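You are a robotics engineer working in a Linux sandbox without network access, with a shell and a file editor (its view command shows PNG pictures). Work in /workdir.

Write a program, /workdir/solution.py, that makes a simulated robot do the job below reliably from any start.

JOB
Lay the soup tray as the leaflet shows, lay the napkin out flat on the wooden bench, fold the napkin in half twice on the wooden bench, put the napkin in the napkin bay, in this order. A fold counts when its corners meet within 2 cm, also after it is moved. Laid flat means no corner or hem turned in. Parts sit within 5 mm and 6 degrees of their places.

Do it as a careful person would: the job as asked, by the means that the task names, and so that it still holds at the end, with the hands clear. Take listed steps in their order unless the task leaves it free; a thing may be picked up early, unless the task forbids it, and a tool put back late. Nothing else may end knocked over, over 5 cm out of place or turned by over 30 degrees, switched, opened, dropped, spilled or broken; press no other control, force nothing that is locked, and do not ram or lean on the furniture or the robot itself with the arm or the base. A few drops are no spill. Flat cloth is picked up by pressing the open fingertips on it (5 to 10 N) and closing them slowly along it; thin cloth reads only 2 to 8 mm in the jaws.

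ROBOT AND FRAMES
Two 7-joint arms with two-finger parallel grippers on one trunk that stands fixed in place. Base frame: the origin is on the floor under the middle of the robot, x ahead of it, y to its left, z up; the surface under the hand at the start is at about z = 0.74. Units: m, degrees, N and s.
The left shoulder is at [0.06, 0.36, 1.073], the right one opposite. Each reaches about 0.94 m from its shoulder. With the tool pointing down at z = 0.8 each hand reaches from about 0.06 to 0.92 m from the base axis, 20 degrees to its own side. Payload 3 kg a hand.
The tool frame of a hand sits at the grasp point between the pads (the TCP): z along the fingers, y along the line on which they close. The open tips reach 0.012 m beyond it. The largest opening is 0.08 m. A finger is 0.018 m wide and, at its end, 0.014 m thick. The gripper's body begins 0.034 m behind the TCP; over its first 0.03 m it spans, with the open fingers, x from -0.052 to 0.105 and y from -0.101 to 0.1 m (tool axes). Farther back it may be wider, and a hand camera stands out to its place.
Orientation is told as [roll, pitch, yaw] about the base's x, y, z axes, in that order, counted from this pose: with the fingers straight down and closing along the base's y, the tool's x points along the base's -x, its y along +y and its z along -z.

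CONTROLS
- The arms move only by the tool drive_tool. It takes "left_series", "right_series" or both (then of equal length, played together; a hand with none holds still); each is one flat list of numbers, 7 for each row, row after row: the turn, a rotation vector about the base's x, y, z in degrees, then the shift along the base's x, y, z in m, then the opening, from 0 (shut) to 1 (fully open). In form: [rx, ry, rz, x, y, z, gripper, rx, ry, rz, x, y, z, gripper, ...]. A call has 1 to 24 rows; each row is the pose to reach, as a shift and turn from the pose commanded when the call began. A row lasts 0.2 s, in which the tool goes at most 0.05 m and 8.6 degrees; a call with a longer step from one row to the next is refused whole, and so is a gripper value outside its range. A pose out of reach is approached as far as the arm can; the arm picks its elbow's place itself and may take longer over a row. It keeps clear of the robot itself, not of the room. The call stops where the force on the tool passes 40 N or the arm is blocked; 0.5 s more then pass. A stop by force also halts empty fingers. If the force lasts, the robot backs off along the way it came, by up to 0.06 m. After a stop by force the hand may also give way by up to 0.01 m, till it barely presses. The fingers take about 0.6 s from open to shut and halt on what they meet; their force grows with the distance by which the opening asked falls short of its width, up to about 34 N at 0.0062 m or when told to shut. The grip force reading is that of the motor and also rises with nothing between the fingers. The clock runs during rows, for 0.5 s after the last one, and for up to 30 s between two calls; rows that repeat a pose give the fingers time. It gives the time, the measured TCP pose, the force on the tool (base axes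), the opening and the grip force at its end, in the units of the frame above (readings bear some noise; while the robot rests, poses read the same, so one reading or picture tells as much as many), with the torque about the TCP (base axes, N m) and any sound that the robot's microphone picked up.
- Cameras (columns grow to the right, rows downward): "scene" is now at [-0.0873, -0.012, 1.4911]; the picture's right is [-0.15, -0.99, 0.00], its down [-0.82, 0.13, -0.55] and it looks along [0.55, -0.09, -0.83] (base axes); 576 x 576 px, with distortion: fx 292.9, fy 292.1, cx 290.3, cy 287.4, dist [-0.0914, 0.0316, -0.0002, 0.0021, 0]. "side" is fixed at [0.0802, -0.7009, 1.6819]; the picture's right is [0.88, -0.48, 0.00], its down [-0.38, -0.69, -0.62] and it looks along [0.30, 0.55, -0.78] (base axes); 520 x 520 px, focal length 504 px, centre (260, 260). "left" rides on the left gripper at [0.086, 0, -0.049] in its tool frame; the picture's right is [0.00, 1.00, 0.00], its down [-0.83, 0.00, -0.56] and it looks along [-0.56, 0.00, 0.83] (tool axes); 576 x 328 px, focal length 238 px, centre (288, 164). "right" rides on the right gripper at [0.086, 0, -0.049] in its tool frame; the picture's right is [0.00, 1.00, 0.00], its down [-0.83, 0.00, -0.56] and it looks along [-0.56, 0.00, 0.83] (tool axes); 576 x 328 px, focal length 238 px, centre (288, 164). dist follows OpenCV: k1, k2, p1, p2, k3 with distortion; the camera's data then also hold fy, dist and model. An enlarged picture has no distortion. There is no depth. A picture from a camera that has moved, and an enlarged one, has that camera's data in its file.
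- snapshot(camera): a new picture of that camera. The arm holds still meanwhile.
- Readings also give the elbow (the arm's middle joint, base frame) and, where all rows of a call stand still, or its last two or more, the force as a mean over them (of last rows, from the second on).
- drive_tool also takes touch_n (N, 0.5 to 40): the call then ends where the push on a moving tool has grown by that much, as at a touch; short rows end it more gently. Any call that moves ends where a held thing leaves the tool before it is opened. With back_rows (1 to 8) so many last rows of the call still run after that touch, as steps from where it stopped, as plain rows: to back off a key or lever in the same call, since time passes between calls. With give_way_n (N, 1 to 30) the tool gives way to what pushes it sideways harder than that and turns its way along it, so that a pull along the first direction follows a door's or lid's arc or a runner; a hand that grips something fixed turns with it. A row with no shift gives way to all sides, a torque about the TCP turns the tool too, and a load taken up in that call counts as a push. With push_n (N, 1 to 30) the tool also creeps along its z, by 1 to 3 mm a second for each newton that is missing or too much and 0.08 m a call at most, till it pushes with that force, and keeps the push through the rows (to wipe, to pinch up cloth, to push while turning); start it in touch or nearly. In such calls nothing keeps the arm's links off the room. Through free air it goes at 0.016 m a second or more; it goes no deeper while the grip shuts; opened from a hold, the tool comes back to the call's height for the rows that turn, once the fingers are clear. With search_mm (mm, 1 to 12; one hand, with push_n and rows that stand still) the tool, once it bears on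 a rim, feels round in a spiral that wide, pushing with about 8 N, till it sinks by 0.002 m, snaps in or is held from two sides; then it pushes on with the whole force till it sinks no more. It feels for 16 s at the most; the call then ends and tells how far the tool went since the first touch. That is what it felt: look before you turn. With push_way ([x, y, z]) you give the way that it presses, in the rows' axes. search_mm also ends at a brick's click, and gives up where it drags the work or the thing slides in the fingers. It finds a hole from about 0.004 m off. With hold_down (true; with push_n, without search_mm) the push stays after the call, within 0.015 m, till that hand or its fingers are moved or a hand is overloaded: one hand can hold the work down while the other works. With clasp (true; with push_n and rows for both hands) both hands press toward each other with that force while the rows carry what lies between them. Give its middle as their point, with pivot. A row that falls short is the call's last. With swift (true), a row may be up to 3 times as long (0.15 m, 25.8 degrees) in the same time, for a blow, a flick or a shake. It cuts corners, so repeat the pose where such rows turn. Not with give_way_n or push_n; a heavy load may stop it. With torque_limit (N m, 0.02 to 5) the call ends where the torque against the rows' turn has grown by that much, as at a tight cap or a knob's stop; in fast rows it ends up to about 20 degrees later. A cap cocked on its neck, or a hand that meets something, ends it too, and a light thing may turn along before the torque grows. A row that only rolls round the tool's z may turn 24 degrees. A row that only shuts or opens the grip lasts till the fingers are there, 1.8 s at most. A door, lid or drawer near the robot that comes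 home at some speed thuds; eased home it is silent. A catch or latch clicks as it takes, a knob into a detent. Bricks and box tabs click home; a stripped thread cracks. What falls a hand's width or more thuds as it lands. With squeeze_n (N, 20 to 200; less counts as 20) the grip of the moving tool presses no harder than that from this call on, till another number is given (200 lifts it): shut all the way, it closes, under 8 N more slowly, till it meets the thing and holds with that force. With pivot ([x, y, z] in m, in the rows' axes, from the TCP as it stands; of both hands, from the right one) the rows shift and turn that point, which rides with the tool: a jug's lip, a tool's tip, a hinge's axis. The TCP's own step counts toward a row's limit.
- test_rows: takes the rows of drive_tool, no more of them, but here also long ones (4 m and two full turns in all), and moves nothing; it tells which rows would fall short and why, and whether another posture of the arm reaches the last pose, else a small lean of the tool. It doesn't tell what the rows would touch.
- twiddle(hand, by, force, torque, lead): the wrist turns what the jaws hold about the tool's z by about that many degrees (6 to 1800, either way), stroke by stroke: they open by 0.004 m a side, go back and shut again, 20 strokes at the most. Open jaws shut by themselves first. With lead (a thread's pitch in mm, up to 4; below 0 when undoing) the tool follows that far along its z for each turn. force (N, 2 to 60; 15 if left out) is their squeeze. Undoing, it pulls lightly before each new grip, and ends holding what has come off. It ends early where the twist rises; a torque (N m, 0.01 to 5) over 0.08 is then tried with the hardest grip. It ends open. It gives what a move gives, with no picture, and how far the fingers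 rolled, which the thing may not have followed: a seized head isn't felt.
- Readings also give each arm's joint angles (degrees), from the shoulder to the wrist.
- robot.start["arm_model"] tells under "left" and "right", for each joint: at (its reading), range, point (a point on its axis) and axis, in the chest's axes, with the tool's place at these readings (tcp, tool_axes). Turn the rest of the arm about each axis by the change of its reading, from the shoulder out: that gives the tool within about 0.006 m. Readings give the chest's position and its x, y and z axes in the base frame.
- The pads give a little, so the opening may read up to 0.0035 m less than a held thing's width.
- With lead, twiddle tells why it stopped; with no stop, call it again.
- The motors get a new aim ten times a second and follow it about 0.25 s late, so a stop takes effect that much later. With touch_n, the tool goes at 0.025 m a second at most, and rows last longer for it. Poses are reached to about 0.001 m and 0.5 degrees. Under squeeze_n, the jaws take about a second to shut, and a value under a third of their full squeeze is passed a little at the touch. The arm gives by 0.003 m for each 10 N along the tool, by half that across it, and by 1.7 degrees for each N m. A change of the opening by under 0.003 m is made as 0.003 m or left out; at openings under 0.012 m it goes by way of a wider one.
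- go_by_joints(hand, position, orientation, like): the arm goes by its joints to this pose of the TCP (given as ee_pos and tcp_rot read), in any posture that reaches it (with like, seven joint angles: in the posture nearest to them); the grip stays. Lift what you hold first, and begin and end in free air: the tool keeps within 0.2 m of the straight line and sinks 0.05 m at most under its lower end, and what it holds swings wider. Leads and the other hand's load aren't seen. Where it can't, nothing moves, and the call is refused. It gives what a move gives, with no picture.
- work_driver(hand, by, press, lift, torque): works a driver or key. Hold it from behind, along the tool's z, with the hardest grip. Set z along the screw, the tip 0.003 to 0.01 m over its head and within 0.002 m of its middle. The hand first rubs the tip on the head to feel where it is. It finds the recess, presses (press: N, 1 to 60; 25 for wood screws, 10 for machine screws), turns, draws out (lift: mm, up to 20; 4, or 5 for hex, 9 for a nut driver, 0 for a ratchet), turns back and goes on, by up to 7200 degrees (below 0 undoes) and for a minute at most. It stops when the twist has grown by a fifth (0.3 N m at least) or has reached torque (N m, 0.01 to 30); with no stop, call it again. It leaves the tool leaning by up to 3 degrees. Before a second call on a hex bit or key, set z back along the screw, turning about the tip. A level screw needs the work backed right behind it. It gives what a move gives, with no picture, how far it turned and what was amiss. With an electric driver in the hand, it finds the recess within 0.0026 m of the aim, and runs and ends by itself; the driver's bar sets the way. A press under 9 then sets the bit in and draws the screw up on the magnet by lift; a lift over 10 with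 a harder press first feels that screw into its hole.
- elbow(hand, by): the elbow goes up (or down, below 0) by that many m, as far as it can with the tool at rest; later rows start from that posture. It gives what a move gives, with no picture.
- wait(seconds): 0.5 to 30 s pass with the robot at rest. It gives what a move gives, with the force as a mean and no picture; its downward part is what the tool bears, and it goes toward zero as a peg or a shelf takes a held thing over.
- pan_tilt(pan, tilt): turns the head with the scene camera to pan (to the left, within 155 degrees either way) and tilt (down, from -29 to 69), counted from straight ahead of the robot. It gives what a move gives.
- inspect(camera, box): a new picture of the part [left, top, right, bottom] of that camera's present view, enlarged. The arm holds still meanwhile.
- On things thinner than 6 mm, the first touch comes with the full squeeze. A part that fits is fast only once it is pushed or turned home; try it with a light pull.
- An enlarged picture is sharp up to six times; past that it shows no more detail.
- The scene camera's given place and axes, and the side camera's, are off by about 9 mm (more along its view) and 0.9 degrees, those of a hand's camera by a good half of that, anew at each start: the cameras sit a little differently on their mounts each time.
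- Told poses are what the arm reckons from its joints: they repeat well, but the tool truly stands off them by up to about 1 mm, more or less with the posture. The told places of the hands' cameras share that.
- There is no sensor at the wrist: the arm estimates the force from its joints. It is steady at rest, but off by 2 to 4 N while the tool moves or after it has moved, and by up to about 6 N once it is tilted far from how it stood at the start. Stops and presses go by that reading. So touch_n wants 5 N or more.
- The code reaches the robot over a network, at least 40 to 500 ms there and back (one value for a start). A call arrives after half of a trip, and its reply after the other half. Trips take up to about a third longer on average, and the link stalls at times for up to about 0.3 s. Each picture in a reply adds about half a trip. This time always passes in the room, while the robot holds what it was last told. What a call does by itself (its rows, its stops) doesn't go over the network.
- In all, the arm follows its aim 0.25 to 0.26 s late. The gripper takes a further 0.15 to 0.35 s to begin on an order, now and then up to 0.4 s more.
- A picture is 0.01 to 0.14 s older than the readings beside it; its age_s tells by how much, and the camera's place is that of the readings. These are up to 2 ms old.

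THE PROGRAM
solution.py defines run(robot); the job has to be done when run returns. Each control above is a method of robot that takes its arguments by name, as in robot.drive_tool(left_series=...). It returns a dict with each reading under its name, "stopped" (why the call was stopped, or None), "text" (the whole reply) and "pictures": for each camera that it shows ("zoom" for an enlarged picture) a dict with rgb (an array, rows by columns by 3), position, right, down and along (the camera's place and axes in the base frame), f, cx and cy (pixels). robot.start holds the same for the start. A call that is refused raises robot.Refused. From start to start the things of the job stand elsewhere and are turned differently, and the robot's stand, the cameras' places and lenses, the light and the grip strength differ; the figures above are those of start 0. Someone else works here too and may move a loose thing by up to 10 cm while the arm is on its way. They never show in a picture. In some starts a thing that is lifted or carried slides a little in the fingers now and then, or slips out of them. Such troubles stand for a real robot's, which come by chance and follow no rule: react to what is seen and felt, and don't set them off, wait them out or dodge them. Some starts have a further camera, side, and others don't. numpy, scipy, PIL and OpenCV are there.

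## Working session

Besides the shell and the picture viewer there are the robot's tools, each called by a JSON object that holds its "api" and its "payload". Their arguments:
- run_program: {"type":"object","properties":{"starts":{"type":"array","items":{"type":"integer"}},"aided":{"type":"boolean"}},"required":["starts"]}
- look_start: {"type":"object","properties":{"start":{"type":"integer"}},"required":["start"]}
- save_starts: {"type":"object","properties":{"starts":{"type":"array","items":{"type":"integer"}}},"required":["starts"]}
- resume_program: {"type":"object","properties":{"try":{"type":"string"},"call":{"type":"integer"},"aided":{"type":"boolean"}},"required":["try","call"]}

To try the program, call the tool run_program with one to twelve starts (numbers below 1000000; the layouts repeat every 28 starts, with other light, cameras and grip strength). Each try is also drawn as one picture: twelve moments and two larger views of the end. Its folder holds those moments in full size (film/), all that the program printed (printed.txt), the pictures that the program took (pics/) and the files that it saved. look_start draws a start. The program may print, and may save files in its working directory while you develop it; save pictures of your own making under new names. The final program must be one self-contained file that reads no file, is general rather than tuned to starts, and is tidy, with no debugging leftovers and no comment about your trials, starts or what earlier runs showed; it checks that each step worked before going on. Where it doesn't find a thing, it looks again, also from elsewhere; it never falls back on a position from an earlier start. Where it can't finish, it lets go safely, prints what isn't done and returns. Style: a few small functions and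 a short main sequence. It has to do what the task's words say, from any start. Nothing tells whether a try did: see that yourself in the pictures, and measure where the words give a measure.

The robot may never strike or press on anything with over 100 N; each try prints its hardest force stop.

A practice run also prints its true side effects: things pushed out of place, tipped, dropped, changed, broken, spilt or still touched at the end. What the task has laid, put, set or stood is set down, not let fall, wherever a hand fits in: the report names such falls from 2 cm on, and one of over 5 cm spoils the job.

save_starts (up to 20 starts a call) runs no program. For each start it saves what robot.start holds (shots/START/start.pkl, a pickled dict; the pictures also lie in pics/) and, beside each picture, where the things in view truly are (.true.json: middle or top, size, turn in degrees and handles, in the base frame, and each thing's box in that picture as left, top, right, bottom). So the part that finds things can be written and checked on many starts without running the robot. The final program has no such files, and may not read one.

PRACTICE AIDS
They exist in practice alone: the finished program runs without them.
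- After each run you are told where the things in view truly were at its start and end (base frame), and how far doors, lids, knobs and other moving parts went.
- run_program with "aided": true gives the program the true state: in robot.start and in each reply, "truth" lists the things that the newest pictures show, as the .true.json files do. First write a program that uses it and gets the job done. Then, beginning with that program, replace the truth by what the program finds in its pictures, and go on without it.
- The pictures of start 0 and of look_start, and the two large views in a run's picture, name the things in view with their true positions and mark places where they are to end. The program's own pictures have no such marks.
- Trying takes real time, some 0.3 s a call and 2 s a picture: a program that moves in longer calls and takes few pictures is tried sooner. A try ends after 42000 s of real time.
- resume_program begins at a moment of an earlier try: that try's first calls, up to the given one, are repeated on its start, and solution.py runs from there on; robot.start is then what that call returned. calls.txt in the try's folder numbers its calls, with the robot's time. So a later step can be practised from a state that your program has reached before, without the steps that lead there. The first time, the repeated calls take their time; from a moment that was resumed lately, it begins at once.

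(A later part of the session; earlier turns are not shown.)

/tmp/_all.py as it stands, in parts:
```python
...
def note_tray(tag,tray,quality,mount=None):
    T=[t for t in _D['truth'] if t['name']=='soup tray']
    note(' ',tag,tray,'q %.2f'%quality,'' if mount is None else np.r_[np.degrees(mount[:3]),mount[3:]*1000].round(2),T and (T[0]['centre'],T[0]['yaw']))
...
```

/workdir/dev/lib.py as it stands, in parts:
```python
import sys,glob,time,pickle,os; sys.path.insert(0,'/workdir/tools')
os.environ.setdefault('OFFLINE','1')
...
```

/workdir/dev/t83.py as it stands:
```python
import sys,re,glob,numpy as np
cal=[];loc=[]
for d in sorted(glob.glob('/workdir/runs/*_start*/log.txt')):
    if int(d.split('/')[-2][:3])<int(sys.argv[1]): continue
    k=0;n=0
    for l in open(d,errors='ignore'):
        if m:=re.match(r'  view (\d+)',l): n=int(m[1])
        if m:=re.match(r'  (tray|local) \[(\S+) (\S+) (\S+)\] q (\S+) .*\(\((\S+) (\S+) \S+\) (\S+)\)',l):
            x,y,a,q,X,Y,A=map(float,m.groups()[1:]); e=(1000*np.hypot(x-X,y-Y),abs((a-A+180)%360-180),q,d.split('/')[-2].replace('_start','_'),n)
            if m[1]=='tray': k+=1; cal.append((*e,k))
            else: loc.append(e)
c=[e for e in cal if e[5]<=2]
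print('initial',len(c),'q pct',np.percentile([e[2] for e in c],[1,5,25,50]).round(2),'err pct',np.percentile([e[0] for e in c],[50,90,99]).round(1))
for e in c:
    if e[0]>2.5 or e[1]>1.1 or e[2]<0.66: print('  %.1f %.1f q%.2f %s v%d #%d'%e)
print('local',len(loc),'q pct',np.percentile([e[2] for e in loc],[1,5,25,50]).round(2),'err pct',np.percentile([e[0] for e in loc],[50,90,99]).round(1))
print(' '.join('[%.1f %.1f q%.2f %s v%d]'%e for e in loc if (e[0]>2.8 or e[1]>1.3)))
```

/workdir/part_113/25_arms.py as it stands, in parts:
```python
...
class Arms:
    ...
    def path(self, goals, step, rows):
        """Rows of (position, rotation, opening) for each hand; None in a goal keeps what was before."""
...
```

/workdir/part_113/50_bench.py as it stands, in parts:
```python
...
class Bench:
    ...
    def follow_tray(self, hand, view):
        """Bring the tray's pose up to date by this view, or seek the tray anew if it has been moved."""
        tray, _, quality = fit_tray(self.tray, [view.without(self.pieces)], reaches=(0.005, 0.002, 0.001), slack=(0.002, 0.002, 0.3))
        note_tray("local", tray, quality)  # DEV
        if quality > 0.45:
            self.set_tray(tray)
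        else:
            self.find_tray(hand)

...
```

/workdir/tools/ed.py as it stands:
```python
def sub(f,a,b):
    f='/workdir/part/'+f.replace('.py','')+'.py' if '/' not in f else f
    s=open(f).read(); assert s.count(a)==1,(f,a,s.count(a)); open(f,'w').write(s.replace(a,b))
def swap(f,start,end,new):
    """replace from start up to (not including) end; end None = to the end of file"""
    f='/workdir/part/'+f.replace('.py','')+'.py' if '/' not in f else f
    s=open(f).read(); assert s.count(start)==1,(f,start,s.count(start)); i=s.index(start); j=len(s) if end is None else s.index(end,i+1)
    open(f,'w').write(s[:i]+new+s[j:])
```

{"api": "run_program", "payload": {"starts": [96,15,32,90,104,95,20,7], "aided": true}}

```text
start 96: the program ran to its end; ended at 41 s after 16 calls; force stops 0; side effects: none; picture: runs/114_start96/film.png
truly, at the start (base frame, m): soup tray middle [0.433, -0.073, 0.751], turned 5.0 degrees; straw bowl stand middle [0.305, -0.374, 0.762], turned 52.0 degrees; clay soup bowl middle [0.305, -0.55, 0.781], turned 17.0 degrees; soup bowl lid middle [0.443, -0.463, 0.771], turned -90.0 degrees; sauce dish middle [0.602, -0.441, 0.767], turned 36.0 degrees; sauce dish middle [0.547, -0.539, 0.767], turned 5.0 degrees; sauce dish middle [0.464, -0.589, 0.757], turned 120.0 degrees; cork coaster middle [0.425, -0.344, 0.757], turned 43.0 degrees; red clay tumbler middle [0.518, -0.359, 0.786], turned -90.0 degrees; salt shaker middle [0.646, -0.365, 0.756], turned 85.0 degrees; napkin middle [0.852, 0.368, 0.756], its own corners [[0.838, 0.331, 0.741], [0.773, 0.366, 0.748], [0.772, 0.421, 0.743], [0.939, 0.353, 0.741]], 27% lying open; wooden bench top [0.63, -0.1, 0.74], turned -90.0 degrees; napkin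 bay top [0.375, -0.125, 0.746], turned 5.0 degrees; tray leaflet middle [0.768, -0.049, 0.873], turned -81.0 degrees; table ware board middle [0.44, -0.445, 0.745], turned -90.0 degrees
truly, at the end (base frame, m): soup tray middle [0.433, -0.073, 0.751], turned 5.0 degrees; straw bowl stand middle [0.305, -0.374, 0.762], turned 52.0 degrees; clay soup bowl middle [0.305, -0.55, 0.781], turned 17.0 degrees; soup bowl lid middle [0.443, -0.463, 0.771], turned -90.0 degrees; sauce dish middle [0.602, -0.441, 0.767], turned 36.0 degrees; sauce dish middle [0.547, -0.539, 0.767], turned 5.0 degrees; sauce dish middle [0.464, -0.589, 0.757], turned 120.0 degrees; cork coaster middle [0.425, -0.344, 0.757], turned 43.0 degrees; red clay tumbler middle [0.518, -0.359, 0.786], turned -90.0 degrees; salt shaker middle [0.646, -0.365, 0.756], turned 85.0 degrees; napkin middle [0.852, 0.368, 0.756], its own corners [[0.838, 0.331, 0.741], [0.773, 0.366, 0.748], [0.772, 0.421, 0.743], [0.939, 0.353, 0.741]], 27% lying open; wooden bench top [0.63, -0.1, 0.74], turned -90.0 degrees; napkin bay top [0.375, -0.125, 0.746], turned 5.0 degrees; tray leaflet middle [0.768, -0.049, 0.873], turned -81.0 degrees

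start 15: the program ran to its end; ended at 39 s after 16 calls; force stops 0; side effects: none; picture: runs/114_start15/film.png
truly, at the start (base frame, m): soup tray middle [0.434, -0.018, 0.751], turned 180.0 degrees; straw bowl stand middle [0.313, -0.355, 0.762], turned 7.0 degrees; clay soup bowl middle [0.335, -0.506, 0.781], turned -90.0 degrees; soup bowl lid middle [0.446, -0.463, 0.771], turned -90.0 degrees; sauce dish middle [0.584, -0.436, 0.767], turned 104.0 degrees; sauce dish middle [0.578, -0.515, 0.767], turned -90.0 degrees; sauce dish middle [0.473, -0.583, 0.762], turned -125.0 degrees; cork coaster middle [0.454, -0.337, 0.757], turned 110.0 degrees; red clay tumbler middle [0.675, -0.489, 0.776], turned 44.0 degrees; salt shaker middle [0.582, -0.275, 0.756], turned 3.0 degrees; napkin middle [0.821, 0.38, 0.758], its own corners [[0.789, 0.348, 0.74], [0.735, 0.403, 0.741], [0.85, 0.467, 0.741], [0.892, 0.295, 0.741]], 27% lying open; wooden bench top [0.63, -0.1, 0.74], turned -90.0 degrees; napkin bay top [0.496, 0.028, 0.746], turned 180.0 degrees; tray leaflet middle [0.777, -0.057, 0.873], turned -81.0 degrees; table ware board middle [0.444, -0.445, 0.745], turned -90.0 degrees
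truly, at the end (base frame, m): soup tray middle [0.434, -0.018, 0.751], turned 180.0 degrees; straw bowl stand middle [0.313, -0.355, 0.762], turned 7.0 degrees; clay soup bowl middle [0.335, -0.506, 0.781], turned -90.0 degrees; soup bowl lid middle [0.446, -0.463, 0.771], turned -90.0 degrees; sauce dish middle [0.584, -0.436, 0.767], turned 104.0 degrees; sauce dish middle [0.578, -0.515, 0.767], turned -90.0 degrees; sauce dish middle [0.473, -0.583, 0.762], turned -125.0 degrees; cork coaster middle [0.454, -0.337, 0.757], turned 110.0 degrees; red clay tumbler middle [0.675, -0.489, 0.776], turned 44.0 degrees; salt shaker middle [0.582, -0.275, 0.756], turned 3.0 degrees; napkin middle [0.821, 0.38, 0.758], its own corners [[0.789, 0.348, 0.74], [0.735, 0.403, 0.741], [0.85, 0.467, 0.741], [0.892, 0.295, 0.741]], 27% lying open; wooden bench top [0.63, -0.1, 0.74], turned -90.0 degrees; napkin bay top [0.496, 0.028, 0.746], turned 180.0 degrees; tray leaflet middle [0.777, -0.057, 0.873], turned -81.0 degrees

start 32: the program ran to its end; ended at 40 s after 16 calls; force stops 0; side effects: none; picture: runs/114_start32/film.png
truly, at the start (base frame, m): soup tray middle [0.407, -0.07, 0.751], turned -90.0 degrees; straw bowl stand middle [0.328, -0.379, 0.762], turned -90.0 degrees; clay soup bowl middle [0.306, -0.55, 0.781], turned -68.0 degrees; soup bowl lid middle [0.443, -0.463, 0.771], turned -90.0 degrees; sauce dish middle [0.556, -0.407, 0.767], turned 140.0 degrees; sauce dish middle [0.575, -0.515, 0.767], turned -90.0 degrees; sauce dish middle [0.447, -0.589, 0.757], turned -46.0 degrees; cork coaster middle [0.434, -0.359, 0.757], turned -90.0 degrees; red clay tumbler middle [0.669, -0.376, 0.776], turned 114.0 degrees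; salt shaker middle [0.671, -0.511, 0.769], turned -133.0 degrees; napkin middle [0.813, 0.384, 0.757], its own corners [[0.787, 0.36, 0.741], [0.762, 0.389, 0.758], [0.758, 0.452, 0.742], [0.905, 0.324, 0.741]], 28% lying open; wooden bench top [0.63, -0.1, 0.74], turned -90.0 degrees; napkin bay top [0.361, -0.008, 0.746], turned -90.0 degrees; tray leaflet middle [0.732, -0.098, 0.873], turned -91.0 degrees; table ware board middle [0.44, -0.445, 0.745], turned -90.0 degrees; yellow t-shirt middle [0.769, -0.635, 0.775], its own corners (two of the hem, then the upper outer ends) [[0.689, -0.63, 0.742], [0.764, -0.612, 0.741], [0.786, -0.733, 0.741], [0.709, -0.562, 0.743]], the middle of its top edge [0.861, -0.687, 0.742], 17% lying open
truly, at the end (base frame, m): soup tray middle [0.407, -0.07, 0.751], turned -90.0 degrees; straw bowl stand middle [0.328, -0.379, 0.762], turned -90.0 degrees; clay soup bowl middle [0.306, -0.55, 0.781], turned -68.0 degrees; soup bowl lid middle [0.443, -0.463, 0.771], turned -90.0 degrees; sauce dish middle [0.556, -0.407, 0.767], turned 140.0 degrees; sauce dish middle [0.575, -0.515, 0.767], turned -90.0 degrees; sauce dish middle [0.447, -0.589, 0.757], turned -46.0 degrees; cork coaster middle [0.434, -0.359, 0.757], turned -90.0 degrees; red clay tumbler middle [0.669, -0.376, 0.776], turned 114.0 degrees; salt shaker middle [0.671, -0.511, 0.769], turned -133.0 degrees; napkin middle [0.813, 0.384, 0.757], its own corners [[0.787, 0.36, 0.741], [0.762, 0.389, 0.758], [0.758, 0.452, 0.742], [0.905, 0.324, 0.741]], 28% lying open; wooden bench top [0.63, -0.1, 0.74], turned -90.0 degrees; napkin bay top [0.361, -0.008, 0.746], turned -90.0 degrees; tray leaflet middle [0.732, -0.098, 0.873], turned -91.0 degrees

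start 90: the program ran to its end; ended at 43 s after 16 calls; force stops 0; side effects: none; picture: runs/114_start90/film.png
truly, at the start (base frame, m): soup tray middle [0.454, -0.077, 0.751], turned -97.0 degrees; straw bowl stand middle [0.269, -0.413, 0.762], turned -96.0 degrees; clay soup bowl middle [0.304, -0.546, 0.781], turned -171.0 degrees; soup bowl lid middle [0.432, -0.456, 0.771], turned -88.0 degrees; sauce dish middle [0.563, -0.413, 0.767], turned -88.0 degrees; sauce dish middle [0.541, -0.547, 0.767], turned -50.0 degrees; sauce dish middle [0.429, -0.552, 0.767], turned -81.0 degrees; cork coaster middle [0.42, -0.352, 0.757], turned -88.0 degrees; red clay tumbler middle [0.504, -0.349, 0.786], turned -88.0 degrees; salt shaker middle [0.664, -0.412, 0.769], turned 148.0 degrees; napkin middle [0.834, 0.411, 0.758], its own corners [[0.805, 0.379, 0.741], [0.777, 0.456, 0.78], [0.783, 0.482, 0.741], [0.909, 0.354, 0.741]], 26% lying open; wooden bench top [0.63, -0.1, 0.74], turned -90.0 degrees; napkin bay top [0.414, -0.01, 0.746], turned -97.0 degrees; tray leaflet middle [0.785, -0.052, 0.873], turned -101.0 degrees; table ware board middle [0.429, -0.438, 0.745], turned -88.0 degrees
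truly, at the end (base frame, m): soup tray middle [0.454, -0.077, 0.751], turned -97.0 degrees; straw bowl stand middle [0.269, -0.413, 0.762], turned -96.0 degrees; clay soup bowl middle [0.304, -0.546, 0.781], turned -171.0 degrees; soup bowl lid middle [0.432, -0.456, 0.771], turned -88.0 degrees; sauce dish middle [0.563, -0.413, 0.767], turned -88.0 degrees; sauce dish middle [0.541, -0.547, 0.767], turned -50.0 degrees; sauce dish middle [0.429, -0.552, 0.767], turned -81.0 degrees; cork coaster middle [0.42, -0.352, 0.757], turned -88.0 degrees; red clay tumbler middle [0.504, -0.349, 0.786], turned -88.0 degrees; salt shaker middle [0.664, -0.412, 0.769], turned 148.0 degrees; napkin middle [0.834, 0.411, 0.758], its own corners [[0.805, 0.379, 0.741], [0.777, 0.456, 0.78], [0.783, 0.482, 0.741], [0.909, 0.354, 0.741]], 26% lying open; wooden bench top [0.63, -0.1, 0.74], turned -90.0 degrees; napkin bay top [0.414, -0.01, 0.746], turned -97.0 degrees; tray leaflet middle [0.785, -0.052, 0.873], turned -101.0 degrees; table ware board middle [0.429, -0.438, 0.745], turned -88.0 degrees

start 104: the program ran to its end; ended at 41 s after 16 calls; force stops 0; side effects: none; picture: runs/114_start104/film.png
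truly, at the start (base frame, m): soup tray middle [0.401, -0.097, 0.751], turned -90.0 degrees; straw bowl stand middle [0.328, -0.379, 0.762], turned -90.0 degrees; clay soup bowl middle [0.295, -0.545, 0.781], turned 60.0 degrees; soup bowl lid middle [0.443, -0.463, 0.771], turned -90.0 degrees; sauce dish middle [0.621, -0.424, 0.762], turned 4.0 degrees; sauce dish middle [0.575, -0.515, 0.767], turned -90.0 degrees; sauce dish middle [0.561, -0.589, 0.757], turned -17.0 degrees; cork coaster middle [0.434, -0.359, 0.757], turned -90.0 degrees; red clay tumbler middle [0.517, -0.347, 0.786], turned -98.0 degrees; salt shaker middle [0.633, -0.359, 0.769], turned 24.0 degrees; napkin middle [0.793, 0.403, 0.756], its own corners [[0.775, 0.363, 0.74], [0.707, 0.397, 0.743], [0.737, 0.426, 0.757], [0.906, 0.36, 0.741]], 31% lying open; wooden bench top [0.63, -0.1, 0.74], turned -90.0 degrees; napkin bay top [0.354, -0.035, 0.746], turned -90.0 degrees; tray leaflet middle [0.767, -0.072, 0.873], turned -85.0 degrees; table ware board middle [0.44, -0.445, 0.745], turned -90.0 degrees; yellow t-shirt middle [0.769, -0.635, 0.775], its own corners (two of the hem, then the upper outer ends) [[0.688, -0.63, 0.742], [0.764, -0.612, 0.741], [0.785, -0.733, 0.741], [0.708, -0.562, 0.743]], the middle of its top edge [0.861, -0.687, 0.742], 17% lying open
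truly, at the end (base frame, m): soup tray middle [0.401, -0.097, 0.751], turned -90.0 degrees; straw bowl stand middle [0.328, -0.379, 0.762], turned -90.0 degrees; clay soup bowl middle [0.295, -0.545, 0.781], turned 60.0 degrees; soup bowl lid middle [0.443, -0.463, 0.771], turned -90.0 degrees; sauce dish middle [0.621, -0.424, 0.762], turned 4.0 degrees; sauce dish middle [0.575, -0.515, 0.767], turned -90.0 degrees; sauce dish middle [0.561, -0.589, 0.757], turned -17.0 degrees; cork coaster middle [0.434, -0.359, 0.757], turned -90.0 degrees; red clay tumbler middle [0.517, -0.347, 0.786], turned -98.0 degrees; salt shaker middle [0.633, -0.359, 0.769], turned 24.0 degrees; napkin middle [0.793, 0.403, 0.756], its own corners [[0.775, 0.363, 0.74], [0.707, 0.397, 0.743], [0.737, 0.426, 0.757], [0.906, 0.36, 0.741]], 31% lying open; wooden bench top [0.63, -0.1, 0.74], turned -90.0 degrees; napkin bay top [0.354, -0.035, 0.746], turned -90.0 degrees; tray leaflet middle [0.767, -0.072, 0.873], turned -85.0 degrees; table ware board middle [0.44, -0.445, 0.745], turned -90.0 degrees

start 95: the program ran to its end; ended at 38 s after 16 calls; force stops 0; side effects: none; picture: runs/114_start95/film.png
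truly, at the start (base frame, m): soup tray middle [0.439, 0.071, 0.751], turned -75.0 degrees; straw bowl stand middle [0.305, -0.295, 0.762], turned -86.0 degrees; clay soup bowl middle [0.296, -0.448, 0.781], turned -156.0 degrees; soup bowl lid middle [0.425, -0.371, 0.771], turned -86.0 degrees; sauce dish middle [0.566, -0.275, 0.767], turned 21.0 degrees; sauce dish middle [0.56, -0.415, 0.767], turned -86.0 degrees; sauce dish middle [0.553, -0.487, 0.757], turned 91.0 degrees; cork coaster middle [0.409, -0.268, 0.757], turned -86.0 degrees; red clay tumbler middle [0.489, -0.255, 0.786], turned 1.0 degrees; salt shaker middle [0.648, -0.347, 0.769], turned -42.0 degrees; napkin middle [0.774, 0.465, 0.754], its own corners [[0.736, 0.44, 0.741], [0.692, 0.497, 0.753], [0.79, 0.607, 0.741], [0.866, 0.376, 0.741]], 37% lying open; wooden bench top [0.63, 0.0, 0.74], turned -90.0 degrees; napkin bay top [0.377, 0.119, 0.746], turned -75.0 degrees; tray leaflet middle [0.778, 0.003, 0.873], turned -88.0 degrees; table ware board middle [0.421, -0.354, 0.745], turned -86.0 degrees
truly, at the end (base frame, m): soup tray middle [0.439, 0.071, 0.751], turned -75.0 degrees; straw bowl stand middle [0.305, -0.295, 0.762], turned -86.0 degrees; clay soup bowl middle [0.296, -0.448, 0.781], turned -156.0 degrees; soup bowl lid middle [0.425, -0.371, 0.771], turned -86.0 degrees; sauce dish middle [0.566, -0.275, 0.767], turned 21.0 degrees; sauce dish middle [0.56, -0.415, 0.767], turned -86.0 degrees; sauce dish middle [0.553, -0.487, 0.757], turned 91.0 degrees; cork coaster middle [0.409, -0.268, 0.757], turned -86.0 degrees; red clay tumbler middle [0.489, -0.255, 0.786], turned 1.0 degrees; salt shaker middle [0.648, -0.347, 0.769], turned -42.0 degrees; napkin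 middle [0.774, 0.465, 0.754], its own corners [[0.736, 0.44, 0.741], [0.692, 0.497, 0.753], [0.79, 0.607, 0.741], [0.866, 0.376, 0.741]], 37% lying open; wooden bench top [0.63, 0.0, 0.74], turned -90.0 degrees; napkin bay top [0.377, 0.119, 0.746], turned -75.0 degrees; tray leaflet middle [0.778, 0.003, 0.873], turned -88.0 degrees

start 20: the program ran to its end; ended at 41 s after 16 calls; force stops 0; side effects: none; picture: runs/114_start20/film.png
truly, at the start (base frame, m): soup tray middle [0.401, -0.097, 0.751], turned -90.0 degrees; straw bowl stand middle [0.328, -0.379, 0.762], turned -90.0 degrees; clay soup bowl middle [0.295, -0.545, 0.781], turned 60.0 degrees; soup bowl lid middle [0.443, -0.463, 0.771], turned -90.0 degrees; sauce dish middle [0.621, -0.424, 0.762], turned 4.0 degrees; sauce dish middle [0.575, -0.515, 0.767], turned -90.0 degrees; sauce dish middle [0.561, -0.589, 0.757], turned -17.0 degrees; cork coaster middle [0.434, -0.359, 0.757], turned -90.0 degrees; red clay tumbler middle [0.517, -0.347, 0.786], turned -98.0 degrees; salt shaker middle [0.633, -0.359, 0.769], turned 24.0 degrees; napkin middle [0.793, 0.403, 0.756], its own corners [[0.775, 0.363, 0.74], [0.707, 0.397, 0.743], [0.737, 0.426, 0.757], [0.906, 0.36, 0.741]], 31% lying open; wooden bench top [0.63, -0.1, 0.74], turned -90.0 degrees; napkin bay top [0.354, -0.035, 0.746], turned -90.0 degrees; tray leaflet middle [0.767, -0.072, 0.873], turned -85.0 degrees; table ware board middle [0.44, -0.445, 0.745], turned -90.0 degrees
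truly, at the end (base frame, m): soup tray middle [0.401, -0.097, 0.751], turned -90.0 degrees; straw bowl stand middle [0.328, -0.379, 0.762], turned -90.0 degrees; clay soup bowl middle [0.295, -0.545, 0.781], turned 60.0 degrees; soup bowl lid middle [0.443, -0.463, 0.771], turned -90.0 degrees; sauce dish middle [0.621, -0.424, 0.762], turned 4.0 degrees; sauce dish middle [0.575, -0.515, 0.767], turned -90.0 degrees; sauce dish middle [0.561, -0.589, 0.757], turned -17.0 degrees; cork coaster middle [0.434, -0.359, 0.757], turned -90.0 degrees; red clay tumbler middle [0.517, -0.347, 0.786], turned -98.0 degrees; salt shaker middle [0.633, -0.359, 0.769], turned 24.0 degrees; napkin middle [0.793, 0.403, 0.756], its own corners [[0.775, 0.363, 0.74], [0.707, 0.397, 0.743], [0.737, 0.426, 0.757], [0.906, 0.36, 0.741]], 31% lying open; wooden bench top [0.63, -0.1, 0.74], turned -90.0 degrees; napkin bay top [0.354, -0.035, 0.746], turned -90.0 degrees; tray leaflet middle [0.767, -0.072, 0.873], turned -85.0 degrees; table ware board middle [0.44, -0.445, 0.745], turned -90.0 degrees

start 7: the program ran to its end; ended at 45 s after 16 calls; force stops 0; side effects: none; picture: runs/114_start7/film.png
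truly, at the start (base frame, m): soup tray middle [0.43, -0.229, 0.751], turned 174.0 degrees; straw bowl stand middle [0.281, -0.474, 0.762], turned -120.0 degrees; clay soup bowl middle [0.307, -0.649, 0.781], turned 22.0 degrees; soup bowl lid middle [0.443, -0.563, 0.771], turned -90.0 degrees; sauce dish middle [0.636, -0.483, 0.757], turned 121.0 degrees; sauce dish middle [0.575, -0.615, 0.767], turned -90.0 degrees; sauce dish middle [0.498, -0.635, 0.767], turned -90.0 degrees; cork coaster middle [0.407, -0.458, 0.757], turned 45.0 degrees; red clay tumbler middle [0.518, -0.459, 0.786], turned -90.0 degrees; salt shaker middle [0.671, -0.554, 0.769], turned 79.0 degrees; napkin middle [0.759, 0.253, 0.754], its own corners [[0.721, 0.243, 0.741], [0.693, 0.318, 0.745], [0.721, 0.322, 0.746], [0.822, 0.145, 0.741]], 29% lying open; wooden bench top [0.63, -0.2, 0.74], turned -90.0 degrees; napkin bay top [0.497, -0.188, 0.746], turned 174.0 degrees; table ware board middle [0.44, -0.545, 0.745], turned -90.0 degrees; tray leaflet middle [0.753, -0.102, 0.873], turned -92.0 degrees
truly, at the end (base frame, m): soup tray middle [0.43, -0.229, 0.751], turned 174.0 degrees; straw bowl stand middle [0.281, -0.474, 0.762], turned -120.0 degrees; clay soup bowl middle [0.307, -0.649, 0.781], turned 22.0 degrees; soup bowl lid middle [0.443, -0.563, 0.771], turned -90.0 degrees; sauce dish middle [0.636, -0.483, 0.757], turned 121.0 degrees; sauce dish middle [0.575, -0.615, 0.767], turned -90.0 degrees; sauce dish middle [0.498, -0.635, 0.767], turned -90.0 degrees; cork coaster middle [0.407, -0.458, 0.757], turned 45.0 degrees; red clay tumbler middle [0.518, -0.459, 0.786], turned -90.0 degrees; salt shaker middle [0.671, -0.554, 0.769], turned 79.0 degrees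; napkin middle [0.759, 0.253, 0.754], its own corners [[0.721, 0.243, 0.741], [0.693, 0.318, 0.745], [0.721, 0.322, 0.746], [0.822, 0.145, 0.741]], 29% lying open; wooden bench top [0.63, -0.2, 0.74], turned -90.0 degrees; napkin bay top [0.497, -0.188, 0.746], turned 174.0 degrees; tray leaflet middle [0.753, -0.102, 0.873], turned -92.0 degrees; table ware board middle [0.44, -0.545, 0.745], turned -90.0 degrees
```

```bash
cd /workdir; for d in runs/114_*; do echo $d; grep -E "tray|local|CRASH|Error" $d/log.txt | grep -v searched | cut -c1-140; done; python dev/t83.py 114
```

```text
runs/114_start104
  tray [0.4005 -0.0976 269.8] q 0.82 [0.03 -0.59 -0.37 -0.35 -0.37 -3.4] ((0.401 -0.097 0.751) -90)
  tray [0.4014 -0.0978 269.9] q 0.79 [-0.06 0.05 -0.14 2.42 -0.98 2.26] ((0.401 -0.097 0.751) -90)
CRASH Traceback (most recent call last):
    bench.follow_tray("right", bench.view("right", bench.tray, 0.36, heading(at(bench.tray, 0) - SHOULDER["right"]), 10))
  File "solution.py", line 889, in follow_tray
    if not self.match_tray(self.tray, [view]):
  File "solution.py", line 882, in match_tray
    note_tray("local" + "W" * (wide[2] > narrow[2] + 0.08), tray, quality)  # DEV
TypeError: can't multiply sequence by non-int of type 'numpy.bool'
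runs/114_start15
  tray [0.4332 -0.0181 179.6] q 0.89 [-0.05 0.17 -0.45 1.23 1.31 3.78] ((0.434 -0.018 0.751) 180)
  tray [0.4317 -0.0171 180.7] q 0.89 [-0.9 0.32 -1.24 -1.45 -0.34 2.83] ((0.434 -0.018 0.751) 180)
CRASH Traceback (most recent call last):
    bench.follow_tray("right", bench.view("right", bench.tray, 0.36, heading(at(bench.tray, 0) - SHOULDER["right"]), 10))
  File "solution.py", line 889, in follow_tray
    if not self.match_tray(self.tray, [view]):
  File "solution.py", line 882, in match_tray
    note_tray("local" + "W" * (wide[2] > narrow[2] + 0.08), tray, quality)  # DEV
TypeError: can't multiply sequence by non-int of type 'numpy.bool'
runs/114_start20
  tray [0.4012 -0.0969 270.2] q 0.88 [0.08 0.47 -0.15 -0.37 0.34 -7.14] ((0.401 -0.097 0.751) -90)
  tray [0.4011 -0.0979 270.1] q 0.87 [-0.09 -0.37 -0.12 -2.8 -4.37 2.36] ((0.401 -0.097 0.751) -90)
CRASH Traceback (most recent call last):
    bench.follow_tray("right", bench.view("right", bench.tray, 0.36, heading(at(bench.tray, 0) - SHOULDER["right"]), 10))
  File "solution.py", line 889, in follow_tray
    if not self.match_tray(self.tray, [view]):
  File "solution.py", line 882, in match_tray
    note_tray("local" + "W" * (wide[2] > narrow[2] + 0.08), tray, quality)  # DEV
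TypeError: can't multiply sequence by non-int of type 'numpy.bool'
runs/114_start32
  tray [0.4077 -0.0705 270] q 0.72 [-0.01 0.44 -0.63 0.74 -0.46 9.99] ((0.407 -0.07 0.751) -90)
  tray [0.4075 -0.07 269.5] q 0.78 [0.47 -0.16 -0.07 3.18 0.48 -10.46] ((0.407 -0.07 0.751) -90)
CRASH Traceback (most recent call last):
    bench.follow_tray("right", bench.view("right", bench.tray, 0.36, heading(at(bench.tray, 0) - SHOULDER["right"]), 10))
  File "solution.py", line 889, in follow_tray
    if not self.match_tray(self.tray, [view]):
  File "solution.py", line 882, in match_tray
    note_tray("local" + "W" * (wide[2] > narrow[2] + 0.08), tray, quality)  # DEV
TypeError: can't multiply sequence by non-int of type 'numpy.bool'
runs/114_start7
  tray [0.4291 -0.2287 174.1] q 0.86 [-0.73 0.04 -0.03 2.46 -1.83 -7.36] ((0.43 -0.229 0.751) 174)
  tray [0.4297 -0.2287 174.2] q 0.90 [0.18 0.25 0.61 2.91 -3.29 5.3] ((0.43 -0.229 0.751) 174)
CRASH Traceback (most recent call last):
    bench.follow_tray("right", bench.view("right", bench.tray, 0.36, heading(at(bench.tray, 0) - SHOULDER["right"]), 10))
  File "solution.py", line 889, in follow_tray
    if not self.match_tray(self.tray, [view]):
  File "solution.py", line 882, in match_tray
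    note_tray("local" + "W" * (wide[2] > narrow[2] + 0.08), tray, quality)  # DEV
TypeError: can't multiply sequence by non-int of type 'numpy.bool'
runs/114_start90
  tray [0.4536 -0.0774 263] q 0.77 [0.06 -0.24 0.56 -1.52 -3.66 1.53] ((0.454 -0.077 0.751) -97)
  tray [0.4541 -0.0761 263.7] q 0.78 [-0.22 -0.93 0.06 2.12 -5.75 6] ((0.454 -0.077 0.751) -97)
CRASH Traceback (most recent call last):
    bench.follow_tray("right", bench.view("right", bench.tray, 0.36, heading(at(bench.tray, 0) - SHOULDER["right"]), 10))
  File "solution.py", line 889, in follow_tray
    if not self.match_tray(self.tray, [view]):
  File "solution.py", line 882, in match_tray
    note_tray("local" + "W" * (wide[2] > narrow[2] + 0.08), tray, quality)  # DEV
TypeError: can't multiply sequence by non-int of type 'numpy.bool'
runs/114_start95
  tray [0.4384 0.0698 284.3] q 0.88 [-0.25 -0.6 -0.17 1.64 1.74 -2.18] ((0.439 0.071 0.751) -75)
  tray [0.4385 0.0703 284.9] q 0.87 [0.05 0.14 -0.12 3.12 2.62 10.45] ((0.439 0.071 0.751) -75)
CRASH Traceback (most recent call last):
    bench.follow_tray("right", bench.view("right", bench.tray, 0.36, heading(at(bench.tray, 0) - SHOULDER["right"]), 10))
  File "solution.py", line 889, in follow_tray
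    if not self.match_tray(self.tray, [view]):
  File "solution.py", line 882, in match_tray
    note_tray("local" + "W" * (wide[2] > narrow[2] + 0.08), tray, quality)  # DEV
TypeError: can't multiply sequence by non-int of type 'numpy.bool'
runs/114_start96
  tray [0.4326 -0.0743 3.826] q 0.80 [-0.17 -0.11 0.88 1.53 -2.13 3.56] ((0.433 -0.073 0.751) 5)
  tray [0.4331 -0.0731 4.786] q 0.82 [0.83 0.29 -0.37 -3.3 7.05 -2] ((0.433 -0.073 0.751) 5)
CRASH Traceback (most recent call last):
    bench.follow_tray("right", bench.view("right", bench.tray, 0.36, heading(at(bench.tray, 0) - SHOULDER["right"]), 10))
  File "solution.py", line 889, in follow_tray
    if not self.match_tray(self.tray, [view]):
  File "solution.py", line 882, in match_tray
    note_tray("local" + "W" * (wide[2] > narrow[2] + 0.08), tray, quality)  # DEV
TypeError: can't multiply sequence by non-int of type 'numpy.bool'
initial 16 q pct [0.73 0.76 0.79 0.84] err pct [0.9 1.4 2.3]
  1.4 1.2 q0.80 114_96 v3 #1Traceback (most recent call last):
  File "/workdir/dev/t83.py", line 16, in <module>
    print('local',len(loc),'q pct',np.percentile([e[2] for e in loc],[1,5,25,50]).round(2),'err pct',np.percentile([e[0] for e in loc],[50,90,99]).round(1))
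                                   ~~~~~~~~~~~~~^^^^^^^^^^^^^^^^^^^^^^^^^^^^^^^^^
    return _quantile_unchecked(
        a, q, axis, out, overwrite_input, method, keepdims, weights)
    return _ureduce(a,
                    func=_quantile_ureduce_func,
    ...<5 lines>...
                    overwrite_input=overwrite_input,
                    method=method)
    r = func(a, **kwargs)
    result = _quantile(arr,
                       quantiles=q,
    ...<2 lines>...
                       out=out,
                       weights=wgt)
    slices_having_nans = np.isnan(arr[-1, ...])
                                  ~~~^^^^^^^^^
IndexError: index -1 is out of bounds for axis 0 with size 0
```

```bash
cd /workdir; python - <<'EOF'
import sys; sys.path.insert(0,'/workdir/tools')
from ed import *
sub('50_bench','note_tray("local" + "W" * (wide[2] > narrow[2] + 0.08), tray, quality)','note_tray("local", tray, quality)')
EOF
cat part/80_holding*
```

```text
# ---------------------------------------------------------------- handling the napkin

# The fingers, opened by GAPE, gather a pleat that is PLEAT wide, FOOT from the hem and INSET from the corner.
GAPE, PLEAT, FOOT, INSET = 0.046, 0.038, 0.019, 0.011
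PUSH, FIRM_PUSH, PLUMB = 9, 16, [0, 0, -1]
DROP = SIDE - PLEAT - FOOT
HANG = DROP + 0.035
# A lay by two hands: how far the hands are out from its end, how high, and how far they lean.
# It begins SWEEP behind, so that the lower hem is brushed along the bench.
SWEEP, AMIDST = DROP + 0.06, 0.12
SLOPE = [(0.015 - SWEEP, DROP - 0.005, 0), (-0.228, 0.223, 0), (-0.167, 0.165, 0), (-0.107, 0.108, -17), (-0.047, 0.05, -34)]
LANDING = [(-0.01, 0.03, -34), (-0.003, 0.022, -31), (0, 0.014, -27), (0, 0.009, -22), (0, 0.007, 5)]
STANDBY = (np.array([0.38, -0.18, 1.03]), tool(60))


def fingertips(xy, z, rotation, way=0, tilt=0):
    """The pose with the fingertips z above this place of the bench and the hand leant by tilt towards way."""
    rotation = turn(at(towards(way + 90), 0), tilt) @ rotation
    return at(xy, BENCH + z) - 0.012 * rotation[:, 2], rotation


class Hold:
    """Both hands at a hem, half a span from its middle. line runs from right to left hand, way out over the hem."""

    def __init__(self, middle, line, side, half):
        self.middle, self.line, self.side, self.half, self.way = np.asarray(middle), line, side, half, line + 90 * side
        self.ends = dict(zip(HANDS, middle + half * np.outer([1, -1], towards(line))))

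    @classmethod
    def between(cls, a, b, inset=0.0):
        """The hold on the hem from a to b that has the cloth on its left."""
        line = (heading(b - a) + 22) % 180 - 22
        return cls((a + b) / 2, line, -np.sign(towards(line) @ (b - a)), distance(a, b) / 2 - inset)

    def to(self, middle, line):
        return Hold(middle, line, self.side, self.half)

    def within(self, hem, shift):
        """This hold on that wider one: at its right end (shift -1), in its middle (0) or at its left end (1)."""
        return self.to(hem.middle + shift * (hem.half - self.half) * towards(hem.line), hem.line)

    def wider(self, by):
        return Hold(self.middle, self.line, self.side, self.half + by)

    def reversed(self):
        """The hold that has the shut fingers in the same places and faces the other way."""
        return Hold(self.middle - 2 * (PLEAT + FOOT) * towards(self.way), self.line, -self.side, self.half)

    def corners(self):
        return dict(zip(HANDS, self.middle + (self.half + INSET) * np.outer([1, -1], towards(self.line))))

    def lean(self, hand, xy, z=0.0, tilt=0):
        """How far this hand leans away from the other one at this place, for room and reach."""
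        reach = max(distance(xy + 0.207 * np.sin(np.radians(a)) * towards(self.way), SHOULDER[hand]) for a in (tilt, max(tilt, 0)))
        return max(15 * ramp(self.half, 0.11, 0.06), 20 * ramp(reach, 0.765, 0.83),
                   22 * ramp(self.half, 0.125, 0.09) * ramp(self.line, 85, 60) * (z > 0.085))

    def poses(self, out=0.0, z=0.0, tilt=0, opening=0.0):
        """The inner fingers behind the pleat, or so far out from there. The hands lean about the cloth that they grip."""
        poses = {}
        for hand, outward in zip(HANDS, (self.line, self.line + 180)):
            xy = self.ends[hand] + (out + opening / 2 - PLEAT - FOOT) * towards(self.way)
            lean = self.lean(hand, xy, z, tilt)
            offset = 0.009 * np.sin(np.radians(lean))
            pose = fingertips(xy - offset * towards(outward), z + offset, tool(outward + 180, -lean), self.way, tilt)
            poses[hand] = eased(hand, *pose) if z > 0.05 else pose
        return poses

    def footed(self):
        """The hold, drawn in till the lowest edge of each leaning finger is where its middle was."""
        left, right = (0.007 * ramp(self.lean(hand, xy - (FOOT + PLEAT / 2) * towards(self.way)), 0, 10) for hand, xy in self.ends.items())
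        return Hold(self.middle + (right - left) / 2 * towards(self.line), self.line, self.side, self.half - (left + right) / 2)

    def astride(self, z, tilt=0):
        """The open fingers over the place of the pleat."""
        return self.footed().poses((PLEAT - GAPE) / 2, z, tilt, GAPE)

    def __str__(self):  # DEV
        return _fmt((self.middle, float(self.line), int(self.side), self.half))  # DEV


def awkwardness(relief, poses):
    """The cost of these poses by room, by reach, and by how near the right hand is to the left shoulder."""
    cost = 0
    for hand, (position, rotation) in poses.items():
        strained = strain(hand, position, rotation)
        cost += relief.crowding(hand_points(GAPE) @ rotation.T + position) + 1.5 * strained ** 2 + 40 * max(strained - 0.9, 0)
    return cost + (150 * max(0.34 - off_left_shoulder(*poses["right"], (0, 0.207)), 0) if "right" in poses else 0)


def off_left_shoulder(position, rotation, backs=(0.207,)):
    """How far the wrist, or the nearest of these places behind the fingers, is from the left shoulder."""
    return min(distance(position - back * rotation[:, 2], SHOULDER["left"]) for back in backs)


def effort(relief, poses):
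    """The cost of pressing in these poses; near its shoulder the left arm judders when it presses on cloth."""
    apart = off_left_shoulder(*poses["left"]) if "left" in poses else 1
    return awkwardness(relief, poses) + 100 * max(0.475 - apart, 0) + 700 * max(0.415 - apart, 0)


def crossing(hold, out=0.0):
    """The cost of the right arm's coming near the left one, with the hands so far out from this hold."""
    x, y = hold.middle + (out - PLEAT - FOOT) * towards(hold.way)
    excess = [(y - 0.26 - 0.0042 * hold.line) / 0.025, (x - 0.56 - 0.006 * hold.line) / 0.03, (20 - hold.line) / 20, (hold.line - 120) / 20]
    return np.sum(np.maximum(excess, 0) ** 2)


def hold_effort(relief, hold):
    return effort(relief, hold.astride(0.008)) + crossing(hold)


def hang_effort(hold, out):
    """The cost of holding the napkin up so far out from this hold."""
    poses = hold.poses(out, HANG)
    stretched, (x, y, _) = max(stretch(hand, *pose) for hand, pose in poses.items()), poses["right"][0]
    return 40 * max(stretched - 0.75, 0) + crossing(hold, out) / 2 + 500 * (max(0.26 - x, 0) + max(y - 0.39, 0))


def is_free(bench, relief, points, margin):
    """Whether all these places are on the bare bench."""
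    on_bench = (points[:, 0] > bench.front + margin) & (points[:, 1] < bench.left - margin)
    return on_bench.all() and relief.grown[(-1, *cells(points))].max() < BENCH + 0.005


def creases(corners):
    """The holds that pinch the flat napkin up along one of its two middle lines, to be drawn out to either side."""
    middles = (corners + np.roll(corners, -1, 0)) / 2
    holds = [Hold.between(middles[k], middles[k - 2], INSET) for k in range(4)]
    return [hold.to(hold.middle + (FOOT + PLEAT / 2) * towards(hold.way), hold.line) for hold in holds]


def survey(bench, pitch=0.025):
    """The places where the napkin can be spread: for each, by the way that a hem faces, its cost, its hold and the cost of halving it."""
    relief, squares = bench.relief(), []
    points = box((-0.155, -0.155, 0), (0.155, 0.155, 0), 0.03)
    for x, y, slope in itertools.product(np.arange(0.18, 0.4, pitch), np.arange(0.17, 0.46, pitch), range(0, 90, 10)):
        middle = np.array([bench.front + x, bench.left - y])
        if is_free(bench, relief, on_tray([*middle, slope], points), 0.015):
            corners = middle + SIDE / 2 ** 0.5 * towards(slope - 45 + np.arange(0, 360, 90)).T
            hems = [Hold.between(corners[k], corners[k - 3], INSET) for k in range(4)]
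            halving = [hold_effort(relief, hold) for hold in creases(corners)[:2]]
            squares.append({slope + 90 * k: (hold_effort(relief, hem), hem, halving[k % 2]) for k, hem in enumerate(hems)})
    return squares if len(squares) > 120 or pitch < 0.015 else survey(bench, pitch / 2)


def holding(arms):
    return [hand for hand in HANDS if arms.opening[hand] == 0 and 0.0006 < arms.width(hand) < 0.03]


def has_brought(arms, poses, within):
    """Whether both hands are this near to their poses and still hold the cloth."""
    return holding(arms) == list(HANDS) and all(np.linalg.norm(arms.pose(hand)[0] - poses[hand][0]) < within for hand in HANDS)


def hover(bench, poses, opening):
    """Bring the hands to these poses from above, one after the other and each in its natural posture."""
    arms, middle = bench.arms, np.mean([position for position, _ in poses.values()], axis=0)
    for hand, (position, rotation) in poses.items():
        above = eased(hand, at(position + 0.05 * unit(position - middle), BENCH + 0.17), rotation)
        bench.travel(hand, *above, opening)
        arms.repose(hand, *above)
    lower = {hand: (at(position, max(position[2], BENCH + 0.06)), rotation) for hand, (position, rotation) in poses.items()}
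    require(not arms.go(lower, poses, hold=1), "the hands cannot get to the napkin")


def press(arms, hands):
    """Let the fingertips sink from just above the cloth till they bear on it."""
    for rows, push in ((5, 7), (3, PUSH), (3, PUSH), (3, PUSH), (3, PUSH)):
        before = [arms.pose(hand)[0][2] for hand in hands]
        require(not arms.go({hand: () for hand in hands}, rows=rows, push_n=push, push_way=PLUMB), "the fingers met something hard")
        if push == PUSH and all(z - arms.pose(hand)[0][2] < 0.0015 or arms.state[hand + "_contact_force"][2] > 7 for z, hand in zip(before, hands)):
            break
    require(all(arms.pose(hand)[0][2] < BENCH + 0.037 for hand in hands), "something hard lies under the napkin")


def work_fingers(arms, hands, opening, outward, push=PUSH):
    """Open or close the fingers slowly while they press; with outward, only the finger on that side moves."""
    goal = {}
    for hand in hands:
        position, rotation = arms.pose(hand)
        goal[hand] = position + (opening - arms.opening[hand]) / 2 * (rotation[:2, 1] @ outward) * rotation[:, 1], None, opening
    arms.go(goal, rows=10, hold=2 * (opening > 0.012), push_n=push, push_way=PLUMB)


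def pinch(arms, hands, outward):
    """Press the open fingertips on the cloth, close them slowly along it and grip what they have gathered."""
    press(arms, hands)
    work_fingers(arms, hands, 0.008, outward)
    arms.go({hand: (arms.pose(hand)[0] + 0.001 * UP, None, 0.0) for hand in hands}, hold=2)
    if any(arms.state[hand + "_grip_force"] < 15 for hand in hands):
        arms.go({hand: (arms.pose(hand)[0] + 0.002 * UP,) for hand in hands}, hold=3)
    if weak := [hand for hand in holding(arms) if arms.state[hand + "_grip_force"] < 8]:
        arms.go({hand: (None, None, 0.014) for hand in weak}, hold=1)
        arms.go({hand: (None, None, 0.0) for hand in weak}, hold=4)
        note("WEAK", weak, [arms.state[hand + "_grip_force"] for hand in weak])  # DEV
    note_cloth(arms, "pinched")  # DEV
    arms.misses = 0 if holding(arms) == list(hands) else arms.misses + 1
    if arms.misses and len(hands) == 2:
        press(arms, hands)
        work_fingers(arms, hands, GAPE, outward)
    require(not arms.misses, "the fingers missed the napkin")


def lower_cloth(bench, hands):
    """Lower the cloth that these hands hold onto the bench, well in from its edges. Returns why that stopped, or None."""
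    relief, poses = bench.relief(), {hand: bench.arms.pose(hand) for hand in hands}
    middle = np.mean([position for position, _ in poses.values()], axis=0)
    shift = (middle[2] > BENCH + 0.1) * at(np.clip(middle[:2], (bench.front + 0.2, -1), (1, bench.left - 0.13)) - middle[:2], 0)
    drop = max(-max(relief.rise(hand_points(GAPE) @ r.T + p + shift)[1] for p, r in poses.values()) - 0.006, 0)
    return bench.arms.go(*({hand: (p + shift - z * UP,) for hand, (p, _) in poses.items()} for z in (0, drop)), step=0.03)


def part_arms(arms):
    """Give room to arms that are in each other's way."""
    for hand, shift in (("left", (0, 0.05, 0.03)), ("right", (0, -0.04, 0.005))):
        stopped = arms.go({hand: (arms.pose(hand)[0] + shift,)}, step=0.02)
        note("PART", hand, stopped)  # DEV


def withdraw(bench):
    """Set down any cloth that is still held, open the fingers, and take the hands up and the right one away."""
    arms = bench.arms
    if holding(arms) and lower_cloth(bench, holding(arms)) and holding(arms) == list(HANDS):
        arms.go({"right": (None, None, 0.03)}, rows=3)
        bench.travel("right", *STANDBY)
        lower_cloth(bench, ["left"])
    if holding(arms):
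        arms.go({hand: (None, None, 0.03) for hand in holding(arms)}, rows=3)
    for _ in range(4):
        low = {hand: arms.pose(hand) for hand in HANDS if arms.pose(hand)[0][2] < BENCH + 0.12}
        lift = [{hand: (at(position, BENCH + heights[hand]) - 0.02 * rotation[:, 2],) for hand, (position, rotation) in low.items()}
                for heights in ({"left": 0.08, "right": 0.08}, {"left": 0.17, "right": 0.11})]
        if not low or not arms.go(*lift, rows=2) or arms.pose("right")[0][1] < 0.15:
            break
        part_arms(arms)
    if arms.pose("right")[0][1] > STANDBY[0][1] + 0.02:
        bench.travel("right", *STANDBY)


def aim_at_corners(bench, hold):
    """The hold on the two corners that the hands' cameras show about at those of this one."""
    corners = [Sheet(bench.look(hand), xy, BENCH + 0.001).corner_near(xy, (hold.way, heading(xy - hold.middle)))
               for hand, xy in hold.corners().items()]
    note_corners(hold, corners)  # DEV
    require(all(corner is not None for corner in corners), "the napkin's corners are not where they should be")
    return Hold((corners[0] + corners[1]) / 2, heading(corners[0] - corners[1]), hold.side, distance(*corners) / 2 - INSET)


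def take(arms, hold, outward):
    """Pinch up a pleat with both hands; after a miss, with more weight on one finger or the other. Returns the hold that they have."""
    tilt = (0, 0.7, -0.7)[arms.misses % 3]
    require(not arms.go(hold.astride(0.012, tilt), hold=1), "the hands cannot get to the napkin")
    pinch(arms, HANDS, outward)
    return hold.footed()


def carry(arms, hold, end, out, height, tilt=0):
    """Turn the hold till the arms do not cross, lift the napkin to this height, and bring it so far out from this end."""
    way = [hold.poses(z=0.04)]
    if hold.line < (55 if height > 0.2 else 35):
        pivot = hold.ends["right"] + 0.3 * (end.middle - hold.middle)
        way += [hold.to(pivot + hold.half * towards(line), line).poses(z=0.09) for line in np.linspace(hold.line, 60, 4)[1:]]
        hold = hold.to(pivot + hold.half * towards(60), 60)
    start = hold.to(hold.middle - (height - 0.2) * 0.7 * towards(hold.way), hold.line)
    shift = end.middle + out * towards(end.way) - start.middle
    shares = np.linspace(0, 1, int(max(abs(end.line - start.line) / 15, np.linalg.norm(shift) / 0.08)) + 2)
    way += [end.to(start.middle + s * shift, start.line + s * (end.line - start.line)).poses(0, height, s * tilt) for s in shares]
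    if arms.go(*way, step=0.04, hold=2) and holding(arms) == list(HANDS):
        arms.go(way[-1], step=0.04)
    note_cloth(arms, "hang")  # DEV
    if not has_brought(arms, way[-1], 0.025):
        arms.go(start.poses(z=min(arms.pose("left")[0][2] - BENCH, height)), step=0.04)
        raise Unfinished("the napkin could not be carried")


def widest(hold):
    """The hold, as wide as drawing its hem taut can make it."""
    return hold.wider(min(0.03, SIDE / 2 - INSET + 0.008 - hold.half))


def draw_taut(arms, end, out):
    """Move the hands apart till the hem between them is taut. Returns the hold with that span."""
    def span(poses):
        return distance(*(position for position, _ in poses))

    def reached():
        return wide.wider((span(map(arms.pose, HANDS)) - span(wide.poses(out, HANG).values())) / 2)

    wide = widest(end)
    arms.go(wide.poses(out, HANG), step=0.0015, touch_n=5)
    if 0 < (short := SIDE / 2 - INSET + 0.004 - reached().half) < 0.008:
        arms.go(reached().wider(short).poses(out, HANG), step=0.001, touch_n=5)
    note("taut", end.half, reached().half - end.half, arms.state["stopped"] is not None)  # DEV
    return reached().wider(-0.001)


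def shake(arms, hold, out):
    """Shake the hanging napkin, so that what is turned in at its lower hem falls open."""
    note_cloth(arms, "unshaken")  # DEV
    arms.go(*5 * [hold.poses(out + 0.07, HANG), hold.poses(out - 0.07, HANG)], hold.poses(out, HANG), step=0.15, hold=3, swift=True)
    note_cloth(arms, "shaken")  # DEV


def set_down(arms, end):
    """Set the held hem down with its foot outwards, step back with the inner fingers, and draw the pleat flat with the outer ones."""
    outward = towards(end.way)
    arms.go(*(end.poses(*step) for step in LANDING), step=0.02, hold=1)
    require(has_brought(arms, end.poses(*LANDING[-1]), 0.01), "the napkin could not be set down")
    press(arms, HANDS)
    work_fingers(arms, HANDS, 0.036, -outward)
    level = {hand: (arms.pose(hand)[0] + at(0.001 * outward, -0.002), rotation) for hand, (_, rotation) in end.poses().items()}
    arms.go(level, rows=3, hold=3, push_n=FIRM_PUSH, push_way=PLUMB)
    work_fingers(arms, HANDS, 0.078, outward, FIRM_PUSH)
    note_snap(arms, "opened", end)  # DEV
```

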